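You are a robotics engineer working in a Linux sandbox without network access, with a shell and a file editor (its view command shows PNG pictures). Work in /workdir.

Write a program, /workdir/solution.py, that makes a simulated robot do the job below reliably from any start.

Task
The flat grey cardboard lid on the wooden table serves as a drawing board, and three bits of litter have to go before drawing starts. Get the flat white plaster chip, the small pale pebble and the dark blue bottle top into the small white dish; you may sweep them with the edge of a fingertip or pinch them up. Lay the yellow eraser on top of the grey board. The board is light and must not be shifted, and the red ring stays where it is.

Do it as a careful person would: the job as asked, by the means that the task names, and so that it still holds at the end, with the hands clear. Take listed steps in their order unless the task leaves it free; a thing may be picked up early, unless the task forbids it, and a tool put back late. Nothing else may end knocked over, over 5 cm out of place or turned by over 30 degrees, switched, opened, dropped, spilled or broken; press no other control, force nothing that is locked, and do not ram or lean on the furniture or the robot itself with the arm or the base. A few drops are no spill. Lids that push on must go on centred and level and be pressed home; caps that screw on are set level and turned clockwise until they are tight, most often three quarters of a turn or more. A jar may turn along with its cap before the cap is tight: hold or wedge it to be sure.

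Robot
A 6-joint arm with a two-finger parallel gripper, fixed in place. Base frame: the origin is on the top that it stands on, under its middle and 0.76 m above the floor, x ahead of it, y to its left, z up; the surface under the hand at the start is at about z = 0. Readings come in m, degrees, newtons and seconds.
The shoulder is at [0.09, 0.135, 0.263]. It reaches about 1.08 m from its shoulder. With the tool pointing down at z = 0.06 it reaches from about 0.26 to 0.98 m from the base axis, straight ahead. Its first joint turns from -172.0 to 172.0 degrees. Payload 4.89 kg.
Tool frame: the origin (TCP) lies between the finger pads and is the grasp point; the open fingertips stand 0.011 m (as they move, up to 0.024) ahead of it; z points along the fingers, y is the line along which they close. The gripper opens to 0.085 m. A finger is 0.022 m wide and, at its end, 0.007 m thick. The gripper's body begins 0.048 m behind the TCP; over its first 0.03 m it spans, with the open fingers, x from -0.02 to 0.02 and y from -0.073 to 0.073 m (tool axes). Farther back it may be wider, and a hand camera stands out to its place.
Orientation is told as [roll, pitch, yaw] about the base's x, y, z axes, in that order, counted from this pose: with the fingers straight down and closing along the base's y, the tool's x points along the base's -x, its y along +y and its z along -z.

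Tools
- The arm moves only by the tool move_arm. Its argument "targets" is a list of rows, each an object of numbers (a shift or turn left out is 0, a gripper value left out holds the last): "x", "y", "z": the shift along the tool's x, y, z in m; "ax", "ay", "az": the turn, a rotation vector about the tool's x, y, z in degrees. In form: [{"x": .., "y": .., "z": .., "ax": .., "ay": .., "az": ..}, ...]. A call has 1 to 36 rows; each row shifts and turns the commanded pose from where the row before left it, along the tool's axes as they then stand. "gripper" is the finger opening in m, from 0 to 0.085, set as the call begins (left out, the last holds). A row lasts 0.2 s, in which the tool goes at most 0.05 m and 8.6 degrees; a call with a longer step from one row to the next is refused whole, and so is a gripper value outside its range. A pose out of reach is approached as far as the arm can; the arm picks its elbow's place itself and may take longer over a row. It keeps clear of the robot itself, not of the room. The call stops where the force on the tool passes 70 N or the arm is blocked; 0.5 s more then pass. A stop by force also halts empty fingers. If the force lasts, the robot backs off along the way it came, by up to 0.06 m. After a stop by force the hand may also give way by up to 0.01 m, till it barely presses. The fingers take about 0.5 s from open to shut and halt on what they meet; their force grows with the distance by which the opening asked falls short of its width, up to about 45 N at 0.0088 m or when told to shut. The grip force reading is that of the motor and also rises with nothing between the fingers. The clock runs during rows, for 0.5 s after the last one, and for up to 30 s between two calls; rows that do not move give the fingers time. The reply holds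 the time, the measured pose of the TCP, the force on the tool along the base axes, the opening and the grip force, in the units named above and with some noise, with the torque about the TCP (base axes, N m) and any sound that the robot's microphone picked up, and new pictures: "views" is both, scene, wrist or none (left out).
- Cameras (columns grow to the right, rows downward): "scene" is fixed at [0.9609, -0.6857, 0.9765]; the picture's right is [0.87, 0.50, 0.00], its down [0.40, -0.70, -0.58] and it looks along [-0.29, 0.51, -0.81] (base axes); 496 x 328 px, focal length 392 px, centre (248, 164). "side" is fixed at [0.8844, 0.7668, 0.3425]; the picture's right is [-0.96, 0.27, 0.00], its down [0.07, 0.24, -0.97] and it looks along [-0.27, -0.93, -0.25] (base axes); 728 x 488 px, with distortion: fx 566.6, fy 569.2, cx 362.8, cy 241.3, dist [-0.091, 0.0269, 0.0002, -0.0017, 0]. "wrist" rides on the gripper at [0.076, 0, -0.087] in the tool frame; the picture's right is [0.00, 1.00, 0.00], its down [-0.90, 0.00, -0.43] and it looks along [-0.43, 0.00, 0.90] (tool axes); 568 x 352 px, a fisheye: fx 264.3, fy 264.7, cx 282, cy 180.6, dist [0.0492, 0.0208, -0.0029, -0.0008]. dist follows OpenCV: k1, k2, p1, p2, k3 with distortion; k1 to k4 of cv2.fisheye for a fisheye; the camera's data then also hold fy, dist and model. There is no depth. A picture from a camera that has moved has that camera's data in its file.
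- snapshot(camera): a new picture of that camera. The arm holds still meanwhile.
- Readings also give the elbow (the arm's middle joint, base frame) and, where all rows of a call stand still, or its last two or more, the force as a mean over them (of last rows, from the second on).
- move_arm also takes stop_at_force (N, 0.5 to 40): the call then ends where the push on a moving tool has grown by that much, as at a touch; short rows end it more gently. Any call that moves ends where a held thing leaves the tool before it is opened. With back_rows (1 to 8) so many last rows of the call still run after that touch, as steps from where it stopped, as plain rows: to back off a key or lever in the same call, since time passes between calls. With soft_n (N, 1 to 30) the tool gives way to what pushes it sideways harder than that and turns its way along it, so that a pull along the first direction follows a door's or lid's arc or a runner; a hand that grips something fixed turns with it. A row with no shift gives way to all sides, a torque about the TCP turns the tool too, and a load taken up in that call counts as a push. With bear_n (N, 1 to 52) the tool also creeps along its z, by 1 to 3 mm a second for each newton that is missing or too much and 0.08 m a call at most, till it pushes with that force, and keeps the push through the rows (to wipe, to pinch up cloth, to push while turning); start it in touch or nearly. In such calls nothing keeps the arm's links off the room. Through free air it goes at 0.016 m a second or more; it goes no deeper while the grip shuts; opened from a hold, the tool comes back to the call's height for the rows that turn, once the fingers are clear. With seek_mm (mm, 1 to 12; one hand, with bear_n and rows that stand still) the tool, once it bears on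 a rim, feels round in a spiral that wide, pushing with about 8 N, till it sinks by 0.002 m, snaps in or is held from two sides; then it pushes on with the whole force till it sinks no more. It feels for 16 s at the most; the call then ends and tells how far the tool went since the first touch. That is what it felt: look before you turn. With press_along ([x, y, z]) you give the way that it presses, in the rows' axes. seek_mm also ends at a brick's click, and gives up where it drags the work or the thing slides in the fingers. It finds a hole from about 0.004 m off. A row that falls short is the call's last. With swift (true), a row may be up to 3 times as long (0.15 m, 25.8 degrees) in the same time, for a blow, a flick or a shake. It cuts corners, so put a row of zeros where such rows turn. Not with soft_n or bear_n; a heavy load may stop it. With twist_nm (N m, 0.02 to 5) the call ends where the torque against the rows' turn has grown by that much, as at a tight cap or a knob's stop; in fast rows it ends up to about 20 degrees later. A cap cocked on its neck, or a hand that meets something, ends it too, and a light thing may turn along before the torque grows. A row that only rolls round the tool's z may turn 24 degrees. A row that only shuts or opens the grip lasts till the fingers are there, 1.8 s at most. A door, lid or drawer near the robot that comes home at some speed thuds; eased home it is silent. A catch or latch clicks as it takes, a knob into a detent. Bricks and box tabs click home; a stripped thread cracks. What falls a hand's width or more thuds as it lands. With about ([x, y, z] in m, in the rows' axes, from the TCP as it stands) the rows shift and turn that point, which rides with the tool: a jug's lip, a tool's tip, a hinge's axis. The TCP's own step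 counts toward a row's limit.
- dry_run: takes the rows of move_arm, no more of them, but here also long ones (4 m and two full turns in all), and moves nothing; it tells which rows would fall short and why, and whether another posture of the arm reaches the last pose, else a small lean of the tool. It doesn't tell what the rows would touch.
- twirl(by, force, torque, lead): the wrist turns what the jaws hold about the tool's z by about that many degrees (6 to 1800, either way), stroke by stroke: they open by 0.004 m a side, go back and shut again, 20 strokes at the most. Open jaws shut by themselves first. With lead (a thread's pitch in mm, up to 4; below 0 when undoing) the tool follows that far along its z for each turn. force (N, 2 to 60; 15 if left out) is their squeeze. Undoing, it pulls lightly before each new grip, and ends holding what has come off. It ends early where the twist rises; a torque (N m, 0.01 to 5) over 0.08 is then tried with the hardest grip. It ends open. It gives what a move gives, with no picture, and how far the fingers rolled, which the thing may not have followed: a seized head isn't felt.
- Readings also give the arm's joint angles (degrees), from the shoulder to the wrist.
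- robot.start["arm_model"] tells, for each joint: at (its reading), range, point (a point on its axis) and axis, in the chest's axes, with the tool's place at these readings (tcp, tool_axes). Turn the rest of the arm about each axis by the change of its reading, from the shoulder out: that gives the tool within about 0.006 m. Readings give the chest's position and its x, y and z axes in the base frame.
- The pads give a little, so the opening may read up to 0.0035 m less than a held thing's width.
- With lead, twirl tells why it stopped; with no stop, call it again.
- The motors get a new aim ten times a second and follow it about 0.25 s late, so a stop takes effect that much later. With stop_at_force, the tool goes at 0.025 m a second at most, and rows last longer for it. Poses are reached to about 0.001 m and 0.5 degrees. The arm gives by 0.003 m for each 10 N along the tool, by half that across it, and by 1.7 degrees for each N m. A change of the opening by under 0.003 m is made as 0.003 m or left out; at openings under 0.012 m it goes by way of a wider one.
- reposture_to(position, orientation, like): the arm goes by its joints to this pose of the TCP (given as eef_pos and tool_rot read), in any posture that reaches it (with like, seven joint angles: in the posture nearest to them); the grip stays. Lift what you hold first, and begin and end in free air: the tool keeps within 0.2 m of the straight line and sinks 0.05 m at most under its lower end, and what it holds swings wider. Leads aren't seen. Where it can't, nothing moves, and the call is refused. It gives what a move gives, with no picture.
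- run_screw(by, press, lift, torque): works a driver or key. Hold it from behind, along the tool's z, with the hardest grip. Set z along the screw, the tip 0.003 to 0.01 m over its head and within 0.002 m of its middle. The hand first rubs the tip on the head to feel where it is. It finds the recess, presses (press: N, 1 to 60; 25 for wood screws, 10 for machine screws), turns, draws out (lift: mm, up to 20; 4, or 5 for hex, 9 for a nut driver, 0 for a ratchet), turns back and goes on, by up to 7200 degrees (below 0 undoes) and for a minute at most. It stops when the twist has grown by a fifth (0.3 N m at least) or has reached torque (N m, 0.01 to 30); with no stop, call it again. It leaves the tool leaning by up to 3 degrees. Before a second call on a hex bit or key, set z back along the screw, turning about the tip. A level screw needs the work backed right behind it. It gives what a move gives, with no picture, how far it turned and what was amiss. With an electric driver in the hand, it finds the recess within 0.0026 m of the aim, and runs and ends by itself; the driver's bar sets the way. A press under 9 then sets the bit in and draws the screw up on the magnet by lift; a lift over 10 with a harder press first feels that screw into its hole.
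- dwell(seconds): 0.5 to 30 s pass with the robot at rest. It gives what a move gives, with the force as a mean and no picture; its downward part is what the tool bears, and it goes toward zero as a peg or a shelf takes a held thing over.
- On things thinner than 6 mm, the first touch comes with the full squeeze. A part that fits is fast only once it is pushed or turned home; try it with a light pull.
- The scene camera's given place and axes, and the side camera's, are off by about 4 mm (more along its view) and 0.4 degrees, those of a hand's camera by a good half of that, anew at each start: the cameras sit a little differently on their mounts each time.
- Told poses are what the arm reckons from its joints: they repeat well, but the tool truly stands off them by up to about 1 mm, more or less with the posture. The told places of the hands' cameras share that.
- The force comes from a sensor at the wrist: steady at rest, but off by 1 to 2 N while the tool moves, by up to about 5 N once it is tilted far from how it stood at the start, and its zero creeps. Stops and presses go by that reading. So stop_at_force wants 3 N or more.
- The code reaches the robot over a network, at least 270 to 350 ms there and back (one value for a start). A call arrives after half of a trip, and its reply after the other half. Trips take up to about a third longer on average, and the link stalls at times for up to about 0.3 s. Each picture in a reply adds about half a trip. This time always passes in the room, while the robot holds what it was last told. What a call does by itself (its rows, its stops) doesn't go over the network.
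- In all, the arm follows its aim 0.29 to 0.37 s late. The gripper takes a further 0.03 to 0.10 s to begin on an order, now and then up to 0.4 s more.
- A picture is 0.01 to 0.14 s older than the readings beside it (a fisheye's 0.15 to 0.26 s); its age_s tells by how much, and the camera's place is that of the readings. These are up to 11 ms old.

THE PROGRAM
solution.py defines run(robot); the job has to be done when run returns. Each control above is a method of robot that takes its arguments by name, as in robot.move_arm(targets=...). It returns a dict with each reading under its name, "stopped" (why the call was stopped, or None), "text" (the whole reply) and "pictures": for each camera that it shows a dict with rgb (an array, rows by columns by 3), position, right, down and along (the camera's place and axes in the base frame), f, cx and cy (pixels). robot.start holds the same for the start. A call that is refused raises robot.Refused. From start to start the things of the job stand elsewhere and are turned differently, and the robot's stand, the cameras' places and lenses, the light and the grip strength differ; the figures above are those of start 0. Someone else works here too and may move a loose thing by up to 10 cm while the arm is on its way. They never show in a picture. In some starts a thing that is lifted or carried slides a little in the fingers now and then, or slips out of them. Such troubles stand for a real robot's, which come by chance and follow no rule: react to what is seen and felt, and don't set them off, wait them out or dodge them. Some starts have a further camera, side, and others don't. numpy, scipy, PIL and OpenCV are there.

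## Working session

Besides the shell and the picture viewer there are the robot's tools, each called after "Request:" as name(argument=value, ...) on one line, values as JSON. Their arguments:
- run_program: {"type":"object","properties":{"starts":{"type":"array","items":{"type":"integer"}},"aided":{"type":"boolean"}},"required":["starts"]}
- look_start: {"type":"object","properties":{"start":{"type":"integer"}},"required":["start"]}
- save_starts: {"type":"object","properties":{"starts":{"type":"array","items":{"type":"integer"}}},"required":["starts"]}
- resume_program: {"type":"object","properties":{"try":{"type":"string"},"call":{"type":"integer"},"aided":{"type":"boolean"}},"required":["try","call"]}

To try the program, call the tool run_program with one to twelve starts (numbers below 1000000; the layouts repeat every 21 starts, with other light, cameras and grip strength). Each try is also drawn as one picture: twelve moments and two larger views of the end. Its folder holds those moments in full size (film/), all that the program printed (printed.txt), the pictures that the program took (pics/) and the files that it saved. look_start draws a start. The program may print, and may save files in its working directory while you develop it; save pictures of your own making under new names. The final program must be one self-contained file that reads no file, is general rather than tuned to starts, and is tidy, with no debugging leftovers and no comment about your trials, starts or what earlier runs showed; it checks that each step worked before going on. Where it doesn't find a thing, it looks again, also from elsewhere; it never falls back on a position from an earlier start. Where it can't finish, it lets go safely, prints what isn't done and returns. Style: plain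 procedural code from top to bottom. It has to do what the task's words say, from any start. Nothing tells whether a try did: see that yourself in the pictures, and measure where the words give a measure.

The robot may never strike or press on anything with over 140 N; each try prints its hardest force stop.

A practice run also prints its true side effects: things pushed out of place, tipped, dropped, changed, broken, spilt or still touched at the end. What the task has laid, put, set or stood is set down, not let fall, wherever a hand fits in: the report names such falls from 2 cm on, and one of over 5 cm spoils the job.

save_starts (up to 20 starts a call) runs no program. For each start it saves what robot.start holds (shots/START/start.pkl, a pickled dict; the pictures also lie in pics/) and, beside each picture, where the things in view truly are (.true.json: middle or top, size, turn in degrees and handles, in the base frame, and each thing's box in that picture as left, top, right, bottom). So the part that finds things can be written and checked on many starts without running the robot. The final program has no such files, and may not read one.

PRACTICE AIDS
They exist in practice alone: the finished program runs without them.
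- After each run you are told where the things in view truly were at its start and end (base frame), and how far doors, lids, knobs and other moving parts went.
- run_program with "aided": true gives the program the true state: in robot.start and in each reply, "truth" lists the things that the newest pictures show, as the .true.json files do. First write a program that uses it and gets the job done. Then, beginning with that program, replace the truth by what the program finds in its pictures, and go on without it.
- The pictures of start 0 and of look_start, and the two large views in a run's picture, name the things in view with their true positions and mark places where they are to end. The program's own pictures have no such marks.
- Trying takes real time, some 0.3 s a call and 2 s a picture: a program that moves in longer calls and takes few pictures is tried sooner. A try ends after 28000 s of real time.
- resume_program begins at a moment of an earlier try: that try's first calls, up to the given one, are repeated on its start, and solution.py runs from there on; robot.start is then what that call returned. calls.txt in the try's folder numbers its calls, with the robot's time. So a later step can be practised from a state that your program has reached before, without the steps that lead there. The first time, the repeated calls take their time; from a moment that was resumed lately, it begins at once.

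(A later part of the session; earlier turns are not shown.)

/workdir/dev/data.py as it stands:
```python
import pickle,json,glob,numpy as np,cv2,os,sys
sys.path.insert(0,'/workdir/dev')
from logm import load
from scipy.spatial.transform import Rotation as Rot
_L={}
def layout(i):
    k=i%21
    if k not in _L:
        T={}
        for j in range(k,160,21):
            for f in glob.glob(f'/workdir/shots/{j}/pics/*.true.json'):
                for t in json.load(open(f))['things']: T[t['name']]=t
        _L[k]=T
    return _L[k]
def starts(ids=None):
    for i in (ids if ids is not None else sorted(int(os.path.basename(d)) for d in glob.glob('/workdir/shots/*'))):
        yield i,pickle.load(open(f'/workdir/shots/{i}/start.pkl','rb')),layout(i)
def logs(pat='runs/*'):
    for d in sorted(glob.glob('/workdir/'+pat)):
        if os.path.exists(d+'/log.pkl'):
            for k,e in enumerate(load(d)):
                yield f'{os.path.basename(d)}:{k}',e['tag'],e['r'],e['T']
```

```bash
cd /workdir && echo == 8410; sed -n '/INJECTED DROP pebble/,$p' runs/027_start8410/dbg.txt | head -75 | cut -c1-215
```

```text
== 8410
 118.8 #58        INJECTED DROP pebble
 120.2 #59        . 1 {'gripper': '0.006'} [0.6903, 0.0859, 0.0711] [-0.3, 0.2, -14.3] F [-0.5, -0.2, 0.4] w 0.0056 0.1  
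 121.6 #60        . 2  [0.6903, 0.086, 0.0788] [0.1, 0.3, -14.3] F [0.1, -0.3, -0.7] w 0.0056 0.0  
 124.0 #61        . 6 {'gripper': '0.085'} [0.5935, 0.2579, 0.1038] [-0.1, -0.3, 25.9] F [0.3, -0.3, -0.6] w 0.0848 0.1  
 124.0 #62        sightings -> [<dish [0.568 0.245] a0 g0.0 110x110 s0.887 err [-0.5  1.2] -70deg>]
 124.0 #62      close_in -> <dish [0.568 0.245] a0 g0.0 110x110 s0.887 err [-0.5  1.2] -70deg>
 124.0 #62    close_in  <pebble [0.69  0.086] a-14 g0.0 30x16 s0.000 err [-26.8  75.8] -80deg>
 127.1 #63      . 6 {'gripper': '0.085'} [0.691, 0.0854, 0.1543] [0.1, -0.1, -14.1] F [-0.1, -0.5, -1.0] w 0.0848 0.0  
 127.1 #64      sightings -> [<pebble [0.715 0.01 ] a59 g0.0 28x15 s0.968 err [-1.7  0.2] -7deg>]
 131.1 #65      . 11 {'gripper': '0.085'} [0.7146, 0.0105, 0.0798] [0.2, 0.1, 59.1] F [0.0, -0.4, 0.8] w 0.0848 0.2  
 131.1 #66      sightings -> [<pebble [0.719 0.019] a-150 g0.0 22x10 s0.375 err [1.7 8.8] -36deg>]
 133.8 #67      . 5 {'gripper': '0.085'} [0.7187, 0.0184, 0.0793] [0.1, 0.2, 29.9] F [0.0, -0.5, -0.3] w 0.0848 0.0  
 133.8 #68      sightings -> [<pebble [0.717 0.012] a57 g0.0 29x15 s0.990 err [-0.5  1.9] -9deg>]
 136.5 #69      . 4 {'gripper': '0.085'} [0.7169, 0.0117, 0.079] [-0.3, 0.0, 56.4] F [0.7, -0.1, 0.7] w 0.0848 0.0  
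 136.5 #70      sightings -> [<pebble [0.717 0.014] a55 g0.0 31x14 s0.959 err [-0.   4.3] -11deg>]
 136.5 #70    close_in -> <pebble [0.717 0.014] a55 g0.0 31x14 s0.959 err [-0.   4.3] -11deg>
 136.5 #70    pick_up  <pebble [0.717 0.014] a55 g0.0 31x14 s0.959 err [-0.   4.3] -11deg>
 136.5 #70      plan_grasp -> [[0.7096 0.0195] -35.3324 0.038 0.03]
 141.1 #71      . 14 {'gripper': '0.038'} [0.7094, 0.0196, 0.0795] [-0.2, 0.2, -35.3] F [0.6, -1.1, -0.1] w 0.038 0.1  
 143.8 #72        . 8 {'stop_at_force': '3'} [0.7094, 0.0197, 0.0418] [0.0, -0.2, -35.2] F [-0.5, -1.1, 0.5] w 0.038 0.1  
 149.0 #73        . 29 {'stop_at_force': '3'} [0.7097, 0.0196, 0.0224] [0.0, -0.2, -35.2] F [0.6, -0.6, 1.0] w 0.038 0.1 stopped in row 22: the force on the tool changed by as much  
 149.0 #73      feel_down -> True
 149.0 #73      fingertip_height -> -0.0005
 149.0 #73      fingertip_height -> -0.0005
 149.0 #73      fingertip_height -> -0.0013
 150.4 #74      . 1  [0.7096, 0.0198, 0.0253] [0.2, 0.4, -35.2] F [0.3, -0.5, 0.8] w 0.038 0.1  
 151.9 #75      . 1 {'gripper': '0.025'} [0.7093, 0.0197, 0.0254] [0.2, 0.2, -35.2] F [-0.2, 0.2, 1.5] w 0.0252 0.0  
 151.9 #75      fingertip_height -> 0.0012
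 151.9 #75      fingertip_height -> 0.0012
 153.3 #76      . 1 {'gripper': '0.02'} [0.7094, 0.0198, 0.0254] [0.2, 0.2, -35.3] F [-0.1, 0.5, 2.5] w 0.0212 1.2  
 153.3 #76      fingertip_height -> 0.001
 153.3 #76      fingertip_height -> 0.001
 153.3 #77      TRUTH pebble [0.719, 0.009, 0.005] -> [0.722, 0.004, 0.004] tilt 168
 153.3 #77      TRUTH shoe box lid [0.84, -0.05, 0.014] -> [0.844, -0.054, 0.014] tilt 0
 154.9 #77      . 1 {'gripper': '0.015'} [0.7093, 0.0197, 0.0249] [0.1, 0.2, -35.3] F [0.4, -0.3, 0.1] w 0.0148 0.1  
 154.9 #77      fingertip_height -> 0.0004
 154.9 #77      fingertip_height -> 0.0004
 156.2 #78      . 1  [0.7093, 0.0197, 0.0249] [0.1, 0.2, -35.3] F [0.2, -0.4, 0.1] w 0.0148 0.0  
 157.7 #79      . 1 {'gripper': '0.01'} [0.7093, 0.0189, 0.0257] [0.1, 0.2, -35.3] F [0.3, -0.1, 0.2] w 0.0101 0.0  
 157.7 #79      fingertip_height -> 0.0011
 157.7 #79      fingertip_height -> 0.0011
 159.1 #80      . 1 {'gripper': '0.005'} [0.7093, 0.0189, 0.0256] [0.1, 0.2, -35.3] F [0.6, -0.1, 0.1] w 0.0056 0.0  
 159.1 #80      fingertip_height -> 0.0011
 159.1 #80      fingertip_height -> 0.0011
 160.6 #81      . 1 {'gripper': '0.0'} [0.7093, 0.0189, 0.0256] [0.1, 0.2, -35.3] F [0.4, -0.1, 0.1] w 0.0 17.2  
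 162.8 #82      . 6  [0.7096, 0.0195, 0.0714] [-0.3, -0.1, -35.3] F [0.6, -0.6, -0.5] w 0.0 17.2  
 162.8 #82    pick_up -> False
 162.8 #82    look_over_board 
 162.8 #82      close_in  <board [ 0.837 -0.047] a36 g0.0 275x220 s0.692 err [-7.1  6.6] -1deg>
 164.1 #83        . 1  [0.7091, 0.0196, 0.0792] [0.4, -0.2, -35.2] F [0.0, -0.2, 0.1] w 0.0 17.3  
 166.4 #84        . 6 {'gripper': '0.085'} [0.8375, -0.0482, 0.2434] [-0.3, 0.0, -54.4] F [0.5, -0.8, 0.3] w 0.0851 0.1  
 166.4 #85        sightings -> [<board [ 0.842 -0.052] a38 g0.0 275x220 s0.709 err [-2.1  1.6] 0deg>]
 166.4 #85      close_in -> <board [ 0.842 -0.052] a38 g0.0 275x220 s0.709 err [-2.1  1.6] 0deg>
 166.4 #85    look_over_board -> [<bottle top [ 0.874 -0.028] a149 g0.028 36x31 s0.940 err [-0.1  0.4] 22deg>]
 166.4 #85    close_in  <pebble [0.717 0.014] a55 g0.0 31x14 s0.959 err [-6.  10.3] -12deg>
 171.9 #86      . 16 {'gripper': '0.085'} [0.7165, 0.0141, 0.154] [0.0, -0.3, 54.9] F [0.4, -0.3, 0.6] w 0.0851 0.0  
 171.9 #87      sightings -> [<pebble [0.723 0.007] a57 g0.0 31x15 s0.989 err [-0.2  2.9] -10deg>]
 174.1 #88      . 2 {'gripper': '0.085'} [0.7223, 0.0063, 0.08] [0.0, 0.2, 57.2] F [0.5, -0.1, 0.1] w 0.0851 0.0  
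 174.1 #89      sightings -> [<pebble [0.723 0.009] a54 g0.0 32x14 s0.957 err [0.3 4.8] -13deg>]
 174.1 #89    close_in -> <pebble [0.723 0.009] a54 g0.0 32x14 s0.957 err [0.3 4.8] -13deg>
 174.1 #89    pick_up  <pebble [0.723 0.009] a54 g0.0 32x14 s0.957 err [0.3 4.8] -13deg>
 174.1 #89      plan_grasp -> [[0.716 0.014] -35.5725 0.038 0.03]
 178.6 #90      . 14 {'gripper': '0.038'} [0.7172, 0.0139, 0.0795] [-0.2, 0.1, -35.9] F [0.4, -0.1, 0.2] w 0.0383 0.2  
 181.3 #91        . 8 {'stop_at_force': '3'} [0.7158, 0.014, 0.042] [0.1, -0.3, -35.3] F [0.5, -0.1, -0.4] w 0.0383 0.0  
 186.7 #92        . 29 {'stop_at_force': '3'} [0.7154, 0.0143, 0.0224] [0.2, 0.3, -35.3] F [0.6, -0.4, 0.5] w 0.0389 0.1 stopped in row 23: the force on the tool changed by as much  
 186.7 #92      feel_down -> True
 186.7 #92      fingertip_height -> -0.0006
 186.7 #92      fingertip_height -> -0.0005
 186.7 #92      fingertip_height -> -0.0014
 187.9 #93      . 1  [0.7154, 0.0134, 0.0244] [-0.2, 0.1, -35.8] F [0.6, -0.3, 0.9] w 0.0383 0.0  
 189.4 #94      . 1 {'gripper': '0.025'} [0.7165, 0.0135, 0.025] [-0.3, 0.1, -35.8] F [-0.6, 0.1, 1.5] w 0.0248 0.8  
 189.4 #94      fingertip_height -> 0.0008
 189.4 #94      fingertip_height -> 0.0008
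 189.4 #95      TRUTH pebble [0.725, 0.005, 0.005] -> [0.728, -0.001, 0.004] tilt 168
 189.4 #95      TRUTH shoe box lid [0.844, -0.054, 0.014] -> [0.847, -0.058, 0.014] tilt 0
```

```bash
cd /workdir && echo == 8412; sed -n '/INJECTED DROP pebble/,$p' runs/027_start8412/dbg.txt | head -48 | cut -c1-215
```

```text
== 8412
 111.9 #58        INJECTED DROP pebble
 113.3 #59        . 1 {'gripper': '0.006'} [0.5749, -0.2801, 0.0708] [-0.1, -0.4, -64.6] F [0.4, -0.3, 0.5] w 0.0053 0.0  
 114.7 #60        . 2  [0.5752, -0.2803, 0.079] [0.2, 0.2, -64.6] F [0.3, 0.2, -0.1] w 0.0053 0.0  
 117.2 #61        . 8 {'gripper': '0.085'} [0.6813, -0.1128, 0.1047] [-0.2, 0.1, -10.2] F [0.4, -0.5, 0.8] w 0.0852 0.2  
 117.2 #62        sightings -> [<dish [ 0.652 -0.109] a0 g0.0 110x110 s0.897 err [0.1 0.2] 45deg>]
 117.2 #62      close_in -> <dish [ 0.652 -0.109] a0 g0.0 110x110 s0.897 err [0.1 0.2] 45deg>
 117.2 #62    close_in  <pebble [ 0.575 -0.28 ] a-65 g0.0 30x16 s0.000 err [-21.1  84.7] -45deg>
 120.4 #63      . 8 {'gripper': '0.085'} [0.5745, -0.2809, 0.1537] [0.4, 0.0, -64.6] F [0.4, 0.3, 0.0] w 0.0852 0.0  
 120.4 #64      sightings -> [<pebble [ 0.596 -0.365] a159 g0.0 28x16 s0.972 err [-0.3  0.4] -1deg>]
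 123.3 #65      . 7 {'gripper': '0.085'} [0.596, -0.3641, 0.079] [-0.2, 0.3, -21.1] F [0.1, 0.6, 0.6] w 0.0852 0.0  
 123.3 #66      sightings -> [<pebble [ 0.597 -0.364] a150 g0.0 27x14 s0.807 err [0.7 1.1] -10deg>]
 123.3 #66    close_in -> <pebble [ 0.597 -0.364] a150 g0.0 27x14 s0.807 err [0.7 1.1] -10deg>
 123.3 #66    pick_up  <pebble [ 0.597 -0.364] a150 g0.0 27x14 s0.807 err [0.7 1.1] -10deg>
 123.3 #66      plan_grasp -> [[ 0.5982 -0.3613] 59.9194 0.052 0.03]
 127.3 #67      . 12 {'gripper': '0.052'} [0.5978, -0.3617, 0.0795] [0.0, -0.1, 59.6] F [0.1, 0.1, 0.0] w 0.0524 0.1  
 129.9 #68        . 8 {'stop_at_force': '3'} [0.5981, -0.361, 0.0415] [0.0, -0.1, 60.0] F [0.4, -0.1, 1.2] w 0.0524 0.0  
 135.5 #69        . 29 {'stop_at_force': '3'} [0.5985, -0.3611, 0.0202] [0.0, -0.1, 60.0] F [0.2, 0.2, 1.1] w 0.0524 0.1 stopped in row 24: the force on the tool changed by as much  
 135.5 #69      feel_down -> True
 135.5 #69      fingertip_height -> -0.0005
 135.5 #69      fingertip_height -> -0.0005
 135.5 #69      fingertip_height -> -0.0035
 136.6 #70      . 1  [0.5983, -0.3614, 0.0247] [0.2, 0.4, 60.0] F [0.3, 0.3, 0.2] w 0.0524 0.0  
 137.8 #71      . 1 {'gripper': '0.025'} [0.5989, -0.3617, 0.0264] [-0.2, 0.4, 60.0] F [0.3, 0.3, 4.4] w 0.0283 0.6 stopped in row 1: the force on the tool passed its limit at  
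 137.8 #71      fingertip_height -> 0.0024
 137.8 #71      fingertip_height -> 0.0022
 139.9 #72      . 1 {'gripper': '0.02'} [0.5986, -0.3621, 0.0283] [-0.2, 0.4, 60.0] F [-0.9, 1.5, 5.7] w 0.0223 6.8 stopped in row 1: the held thing left the tool; the commande 
 141.1 #73      . 1 {'gripper': '0.017'} [0.5994, -0.3624, 0.0306] [-0.3, 0.7, 59.9] F [-3.8, 2.1, 9.9] w 0.0184 16.5  
 141.1 #74      TRUTH pebble [0.601, -0.37, 0.006] -> [0.606, -0.361, 0.004] tilt 168
 142.6 #74      . 6  [0.5993, -0.3624, 0.0506] [0.2, -0.1, 59.9] F [0.0, 0.1, -0.4] w 0.0173 0.1 stopped in row 4: the held thing left the tool; the commande 
 143.8 #75      . 1 {'gripper': '0.0123'} [0.5993, -0.3624, 0.0508] [0.2, -0.1, 59.9] F [0.4, 0.2, 0.0] w 0.0124 0.1  
 143.8 #75    pick_up -> False
 143.8 #75    look_over_board 
 143.8 #75      close_in  <board [ 0.527 -0.474] a154 g0.0 275x220 s0.720 err [-0.3  0.6] -0deg>
 145.5 #76        . 4  [0.5995, -0.3621, 0.0787] [0.3, -0.1, 59.9] F [0.6, 0.3, 0.2] w 0.0124 0.1  
 147.7 #77        . 6 {'gripper': '0.085'} [0.5255, -0.4737, 0.2446] [-0.3, 0.1, 64.5] F [0.5, 0.2, 0.1] w 0.0848 0.0  
 147.7 #78        sightings -> [<board [ 0.527 -0.474] a154 g0.0 275x220 s0.714 err [-0.3  0.6] -0deg>]
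 147.7 #78      close_in -> <board [ 0.527 -0.474] a154 g0.0 275x220 s0.714 err [-0.3  0.6] -0deg>
 147.7 #78    look_over_board -> [<bottle top [ 0.565 -0.49 ] a170 g0.028 31x31 s0.995 err [2.4 1.8] -75deg>]
 147.7 #78    close_in  <pebble [ 0.599 -0.362] a60 g0.0 30x16 s0.000 err [-6.8 -1.3] -54deg>
 150.8 #79      . 5 {'gripper': '0.085'} [0.5994, -0.3622, 0.1542] [0.3, 0.3, 59.9] F [0.4, 0.1, 0.3] w 0.0848 0.0  
 150.8 #80      sightings -> [<pebble [ 0.608 -0.359] a108 g0.0 30x15 s0.993 err [1.6 2.2] -6deg>]
 156.1 #81      . 19 {'gripper': '0.085'} [0.6078, -0.3586, 0.0798] [0.4, -0.1, -71.8] F [1.0, -0.4, 0.8] w 0.0848 0.0  
 156.1 #82      sightings -> [<pebble [ 0.607 -0.36 ] a111 g0.0 27x15 s0.951 err [0.5 0.5] -3deg>]
 156.1 #82    close_in -> <pebble [ 0.607 -0.36 ] a111 g0.0 27x15 s0.951 err [0.5 0.5] -3deg>
 156.1 #82    pick_up  <pebble [ 0.607 -0.36 ] a111 g0.0 27x15 s0.951 err [0.5 0.5] -3deg>
 156.1 #82      plan_grasp -> [[ 0.6065 -0.3605] -109.3102 0.0448 0.0228]
 158.8 #83      . 6 {'gripper': '0.0448'} [0.6066, -0.3611, 0.0799] [0.0, 0.2, -109.1] F [0.3, 0.1, 0.4] w 0.0449 0.0  
 161.4 #84        . 8 {'stop_at_force': '3'} [0.6071, -0.3595, 0.0426] [-0.1, 0.2, -109.5] F [0.4, -0.1, 1.1] w 0.0449 0.0  
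```

```bash
cd /workdir && grep -v ' \. ' runs/027_start8406/dbg.txt | sed -n '/INJECTED DROP plaster/,$p' | head -40 | cut -c1-200; cd dev; python t_case2.py 027_8406:28 013_28:220 013_28:230 027_8410:66 027_8410:70 027_8412:66; cp m1.png m2.png; python t_case.py 027_8406:28 013_28:220 013_28:230 027_8410:66 027_8410:70 027_8412:66
```

```text
  44.2 #22        INJECTED DROP plaster chip
  48.9 #26        sightings -> [<dish [ 0.488 -0.406] a0 g0.0 110x110 s0.884 err [-0.  -2.4] -46deg>]
  48.9 #26      close_in -> <dish [ 0.488 -0.406] a0 g0.0 110x110 s0.884 err [-0.  -2.4] -46deg>
  48.9 #26    close_in  <plaster chip [ 0.482 -0.362] a-10 g0.0 39x19 s0.000 err [  2.1 -18.1] -14deg>
  51.5 #28      sightings -> []
  51.5 #28    look_into_dish  [plaster chip]
  51.5 #28      close_in  <dish [ 0.488 -0.406] a0 g0.0 110x110 s0.884 err [-0.  -2.4] -46deg>
  54.0 #30        sightings -> [<dish [ 0.488 -0.406] a0 g0.0 110x110 s0.886 err [-0.  -2.4] -46deg>]
  54.0 #30      close_in -> <dish [ 0.488 -0.406] a0 g0.0 110x110 s0.886 err [-0.  -2.4] -46deg>
  54.0 #30      dish_contents -> []
  58.3 #32      sightings -> [<dish [ 0.488 -0.406] a0 g0.0 110x110 s0.886 err [-0.  -2.4] -46deg>]
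  58.3 #32      dish_contents -> []
  65.1 #34      sightings -> [<dish [ 0.488 -0.406] a0 g0.0 110x110 s0.886 err [-0.  -2.4] -46deg>]
  65.1 #34      dish_contents -> []
  65.1 #34    look_into_dish -> set()
  65.1 #34    look_over_board 
  65.1 #34      close_in  <board [ 0.349 -0.248] a135 g0.0 275x220 s0.804 err [-0.8 -1.2] 0deg>
  68.1 #36        sightings -> [<board [ 0.349 -0.248] a135 g0.0 275x220 s0.784 err [-0.8 -1.2] 0deg>]
  68.1 #36      close_in -> <board [ 0.349 -0.248] a135 g0.0 275x220 s0.784 err [-0.8 -1.2] 0deg>
  68.1 #36    look_over_board -> [<pebble [ 0.356 -0.324] a57 g0.028 28x15 s0.975 err [1.3 1. ] 12deg> <bottle top [ 0.321 -0.219] a178 g0.028 32x29 s0.995 err [-1.2 -1.3] -47deg>]
  68.1 #36    close_in  <plaster chip [ 0.482 -0.362] a-10 g0.0 39x19 s0.000 err [  2.1 -18.1] -14deg>
  73.7 #38      sightings -> []
  73.7 #38    search  plaster chip
  76.2 #40      sightings -> []
  80.5 #42      sightings -> []
  86.2 #44      sightings -> [<plaster chip [ 0.483 -0.343] a174 g0.0 29x11 s0.306 err [3.  0.8] -11deg>]
  86.2 #45      sightings -> []
  90.1 #47      sightings -> []
  94.5 #49      sightings -> []
 100.2 #51      sightings -> []
 100.2 #52      sightings -> []
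 104.1 #54      sightings -> []
 108.4 #56      sightings -> []
 114.1 #58      sightings -> [<plaster chip [ 0.479 -0.344] a-177 g0.0 34x12 s0.403 err [-0.9  0.2] -2deg>]
 114.1 #58      close_in  <plaster chip [ 0.479 -0.344] a-177 g0.0 34x12 s0.403 err [-0.9  0.2] -2deg>
 118.6 #60        sightings -> []
 118.6 #61      sightings -> []
 123.3 #63      sightings -> []
 127.7 #65      sightings -> []
 133.4 #67      sightings -> []
027_8406:28 [4.43, 0.08, -0.12, 0.67] [0.868 0.855 0.847]
013_28:220 [5.15, 0.04, -0.09, 1.22] [1.037 0.997 0.98 ]
013_28:230 [5.17, 0.05, -0.09, 1.23] [1.048 1.007 0.991]
027_8410:66 [3.24, 0.14, -0.15, 0.0] [1.212 1.253 1.273]
027_8410:70 [3.32, 0.18, -0.15, 0.0] [1.212 1.253 1.273]
027_8412:66 [4.69, 0.05, -0.06, 0.73] [1.149 1.169 1.18 ]
027_8406:28 clear_away plaster chip/close_in plaster chip [0.48, -0.344, 0.003] 180 [0.868 0.855 0.847] out 0.023013239329346263
013_28:220 clear_away plaster chip/close_in plaster chip [0.487, -0.367, 0.003] 180 [0.991 0.951 0.93 ] out 0.03431657149804542
013_28:230 clear_away plaster chip/close_in plaster chip [0.487, -0.367, 0.003] 180 [0.991 0.951 0.93 ] out 0.03431657149804542
027_8410:66 clear_away pebble/close_in pebble [0.717, 0.01, 0.004] 168 [1.212 1.253 1.273] out 0.009441803447803626
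     pebble [0.6   0.099] 0.0 0.042 0.013 0.33
     pebble [0.719 0.019] 0.0 0.022 0.01 0.36
027_8410:70 clear_away pebble/close_in pebble [0.717, 0.01, 0.004] 168 [1.212 1.253 1.273] out 0.009441803447803626
     plaster chip [0.6   0.098] 0.0 0.041 0.008 0.25
     pebble [0.717 0.014] 0.0 0.032 0.014 0.97
027_8412:66 clear_away pebble/close_in pebble [0.596, -0.365, 0.004] 168 [1.149 1.169 1.18 ] out 0.018854516634139715
     pebble [ 0.597 -0.364] 0.0 0.027 0.014 0.81
```

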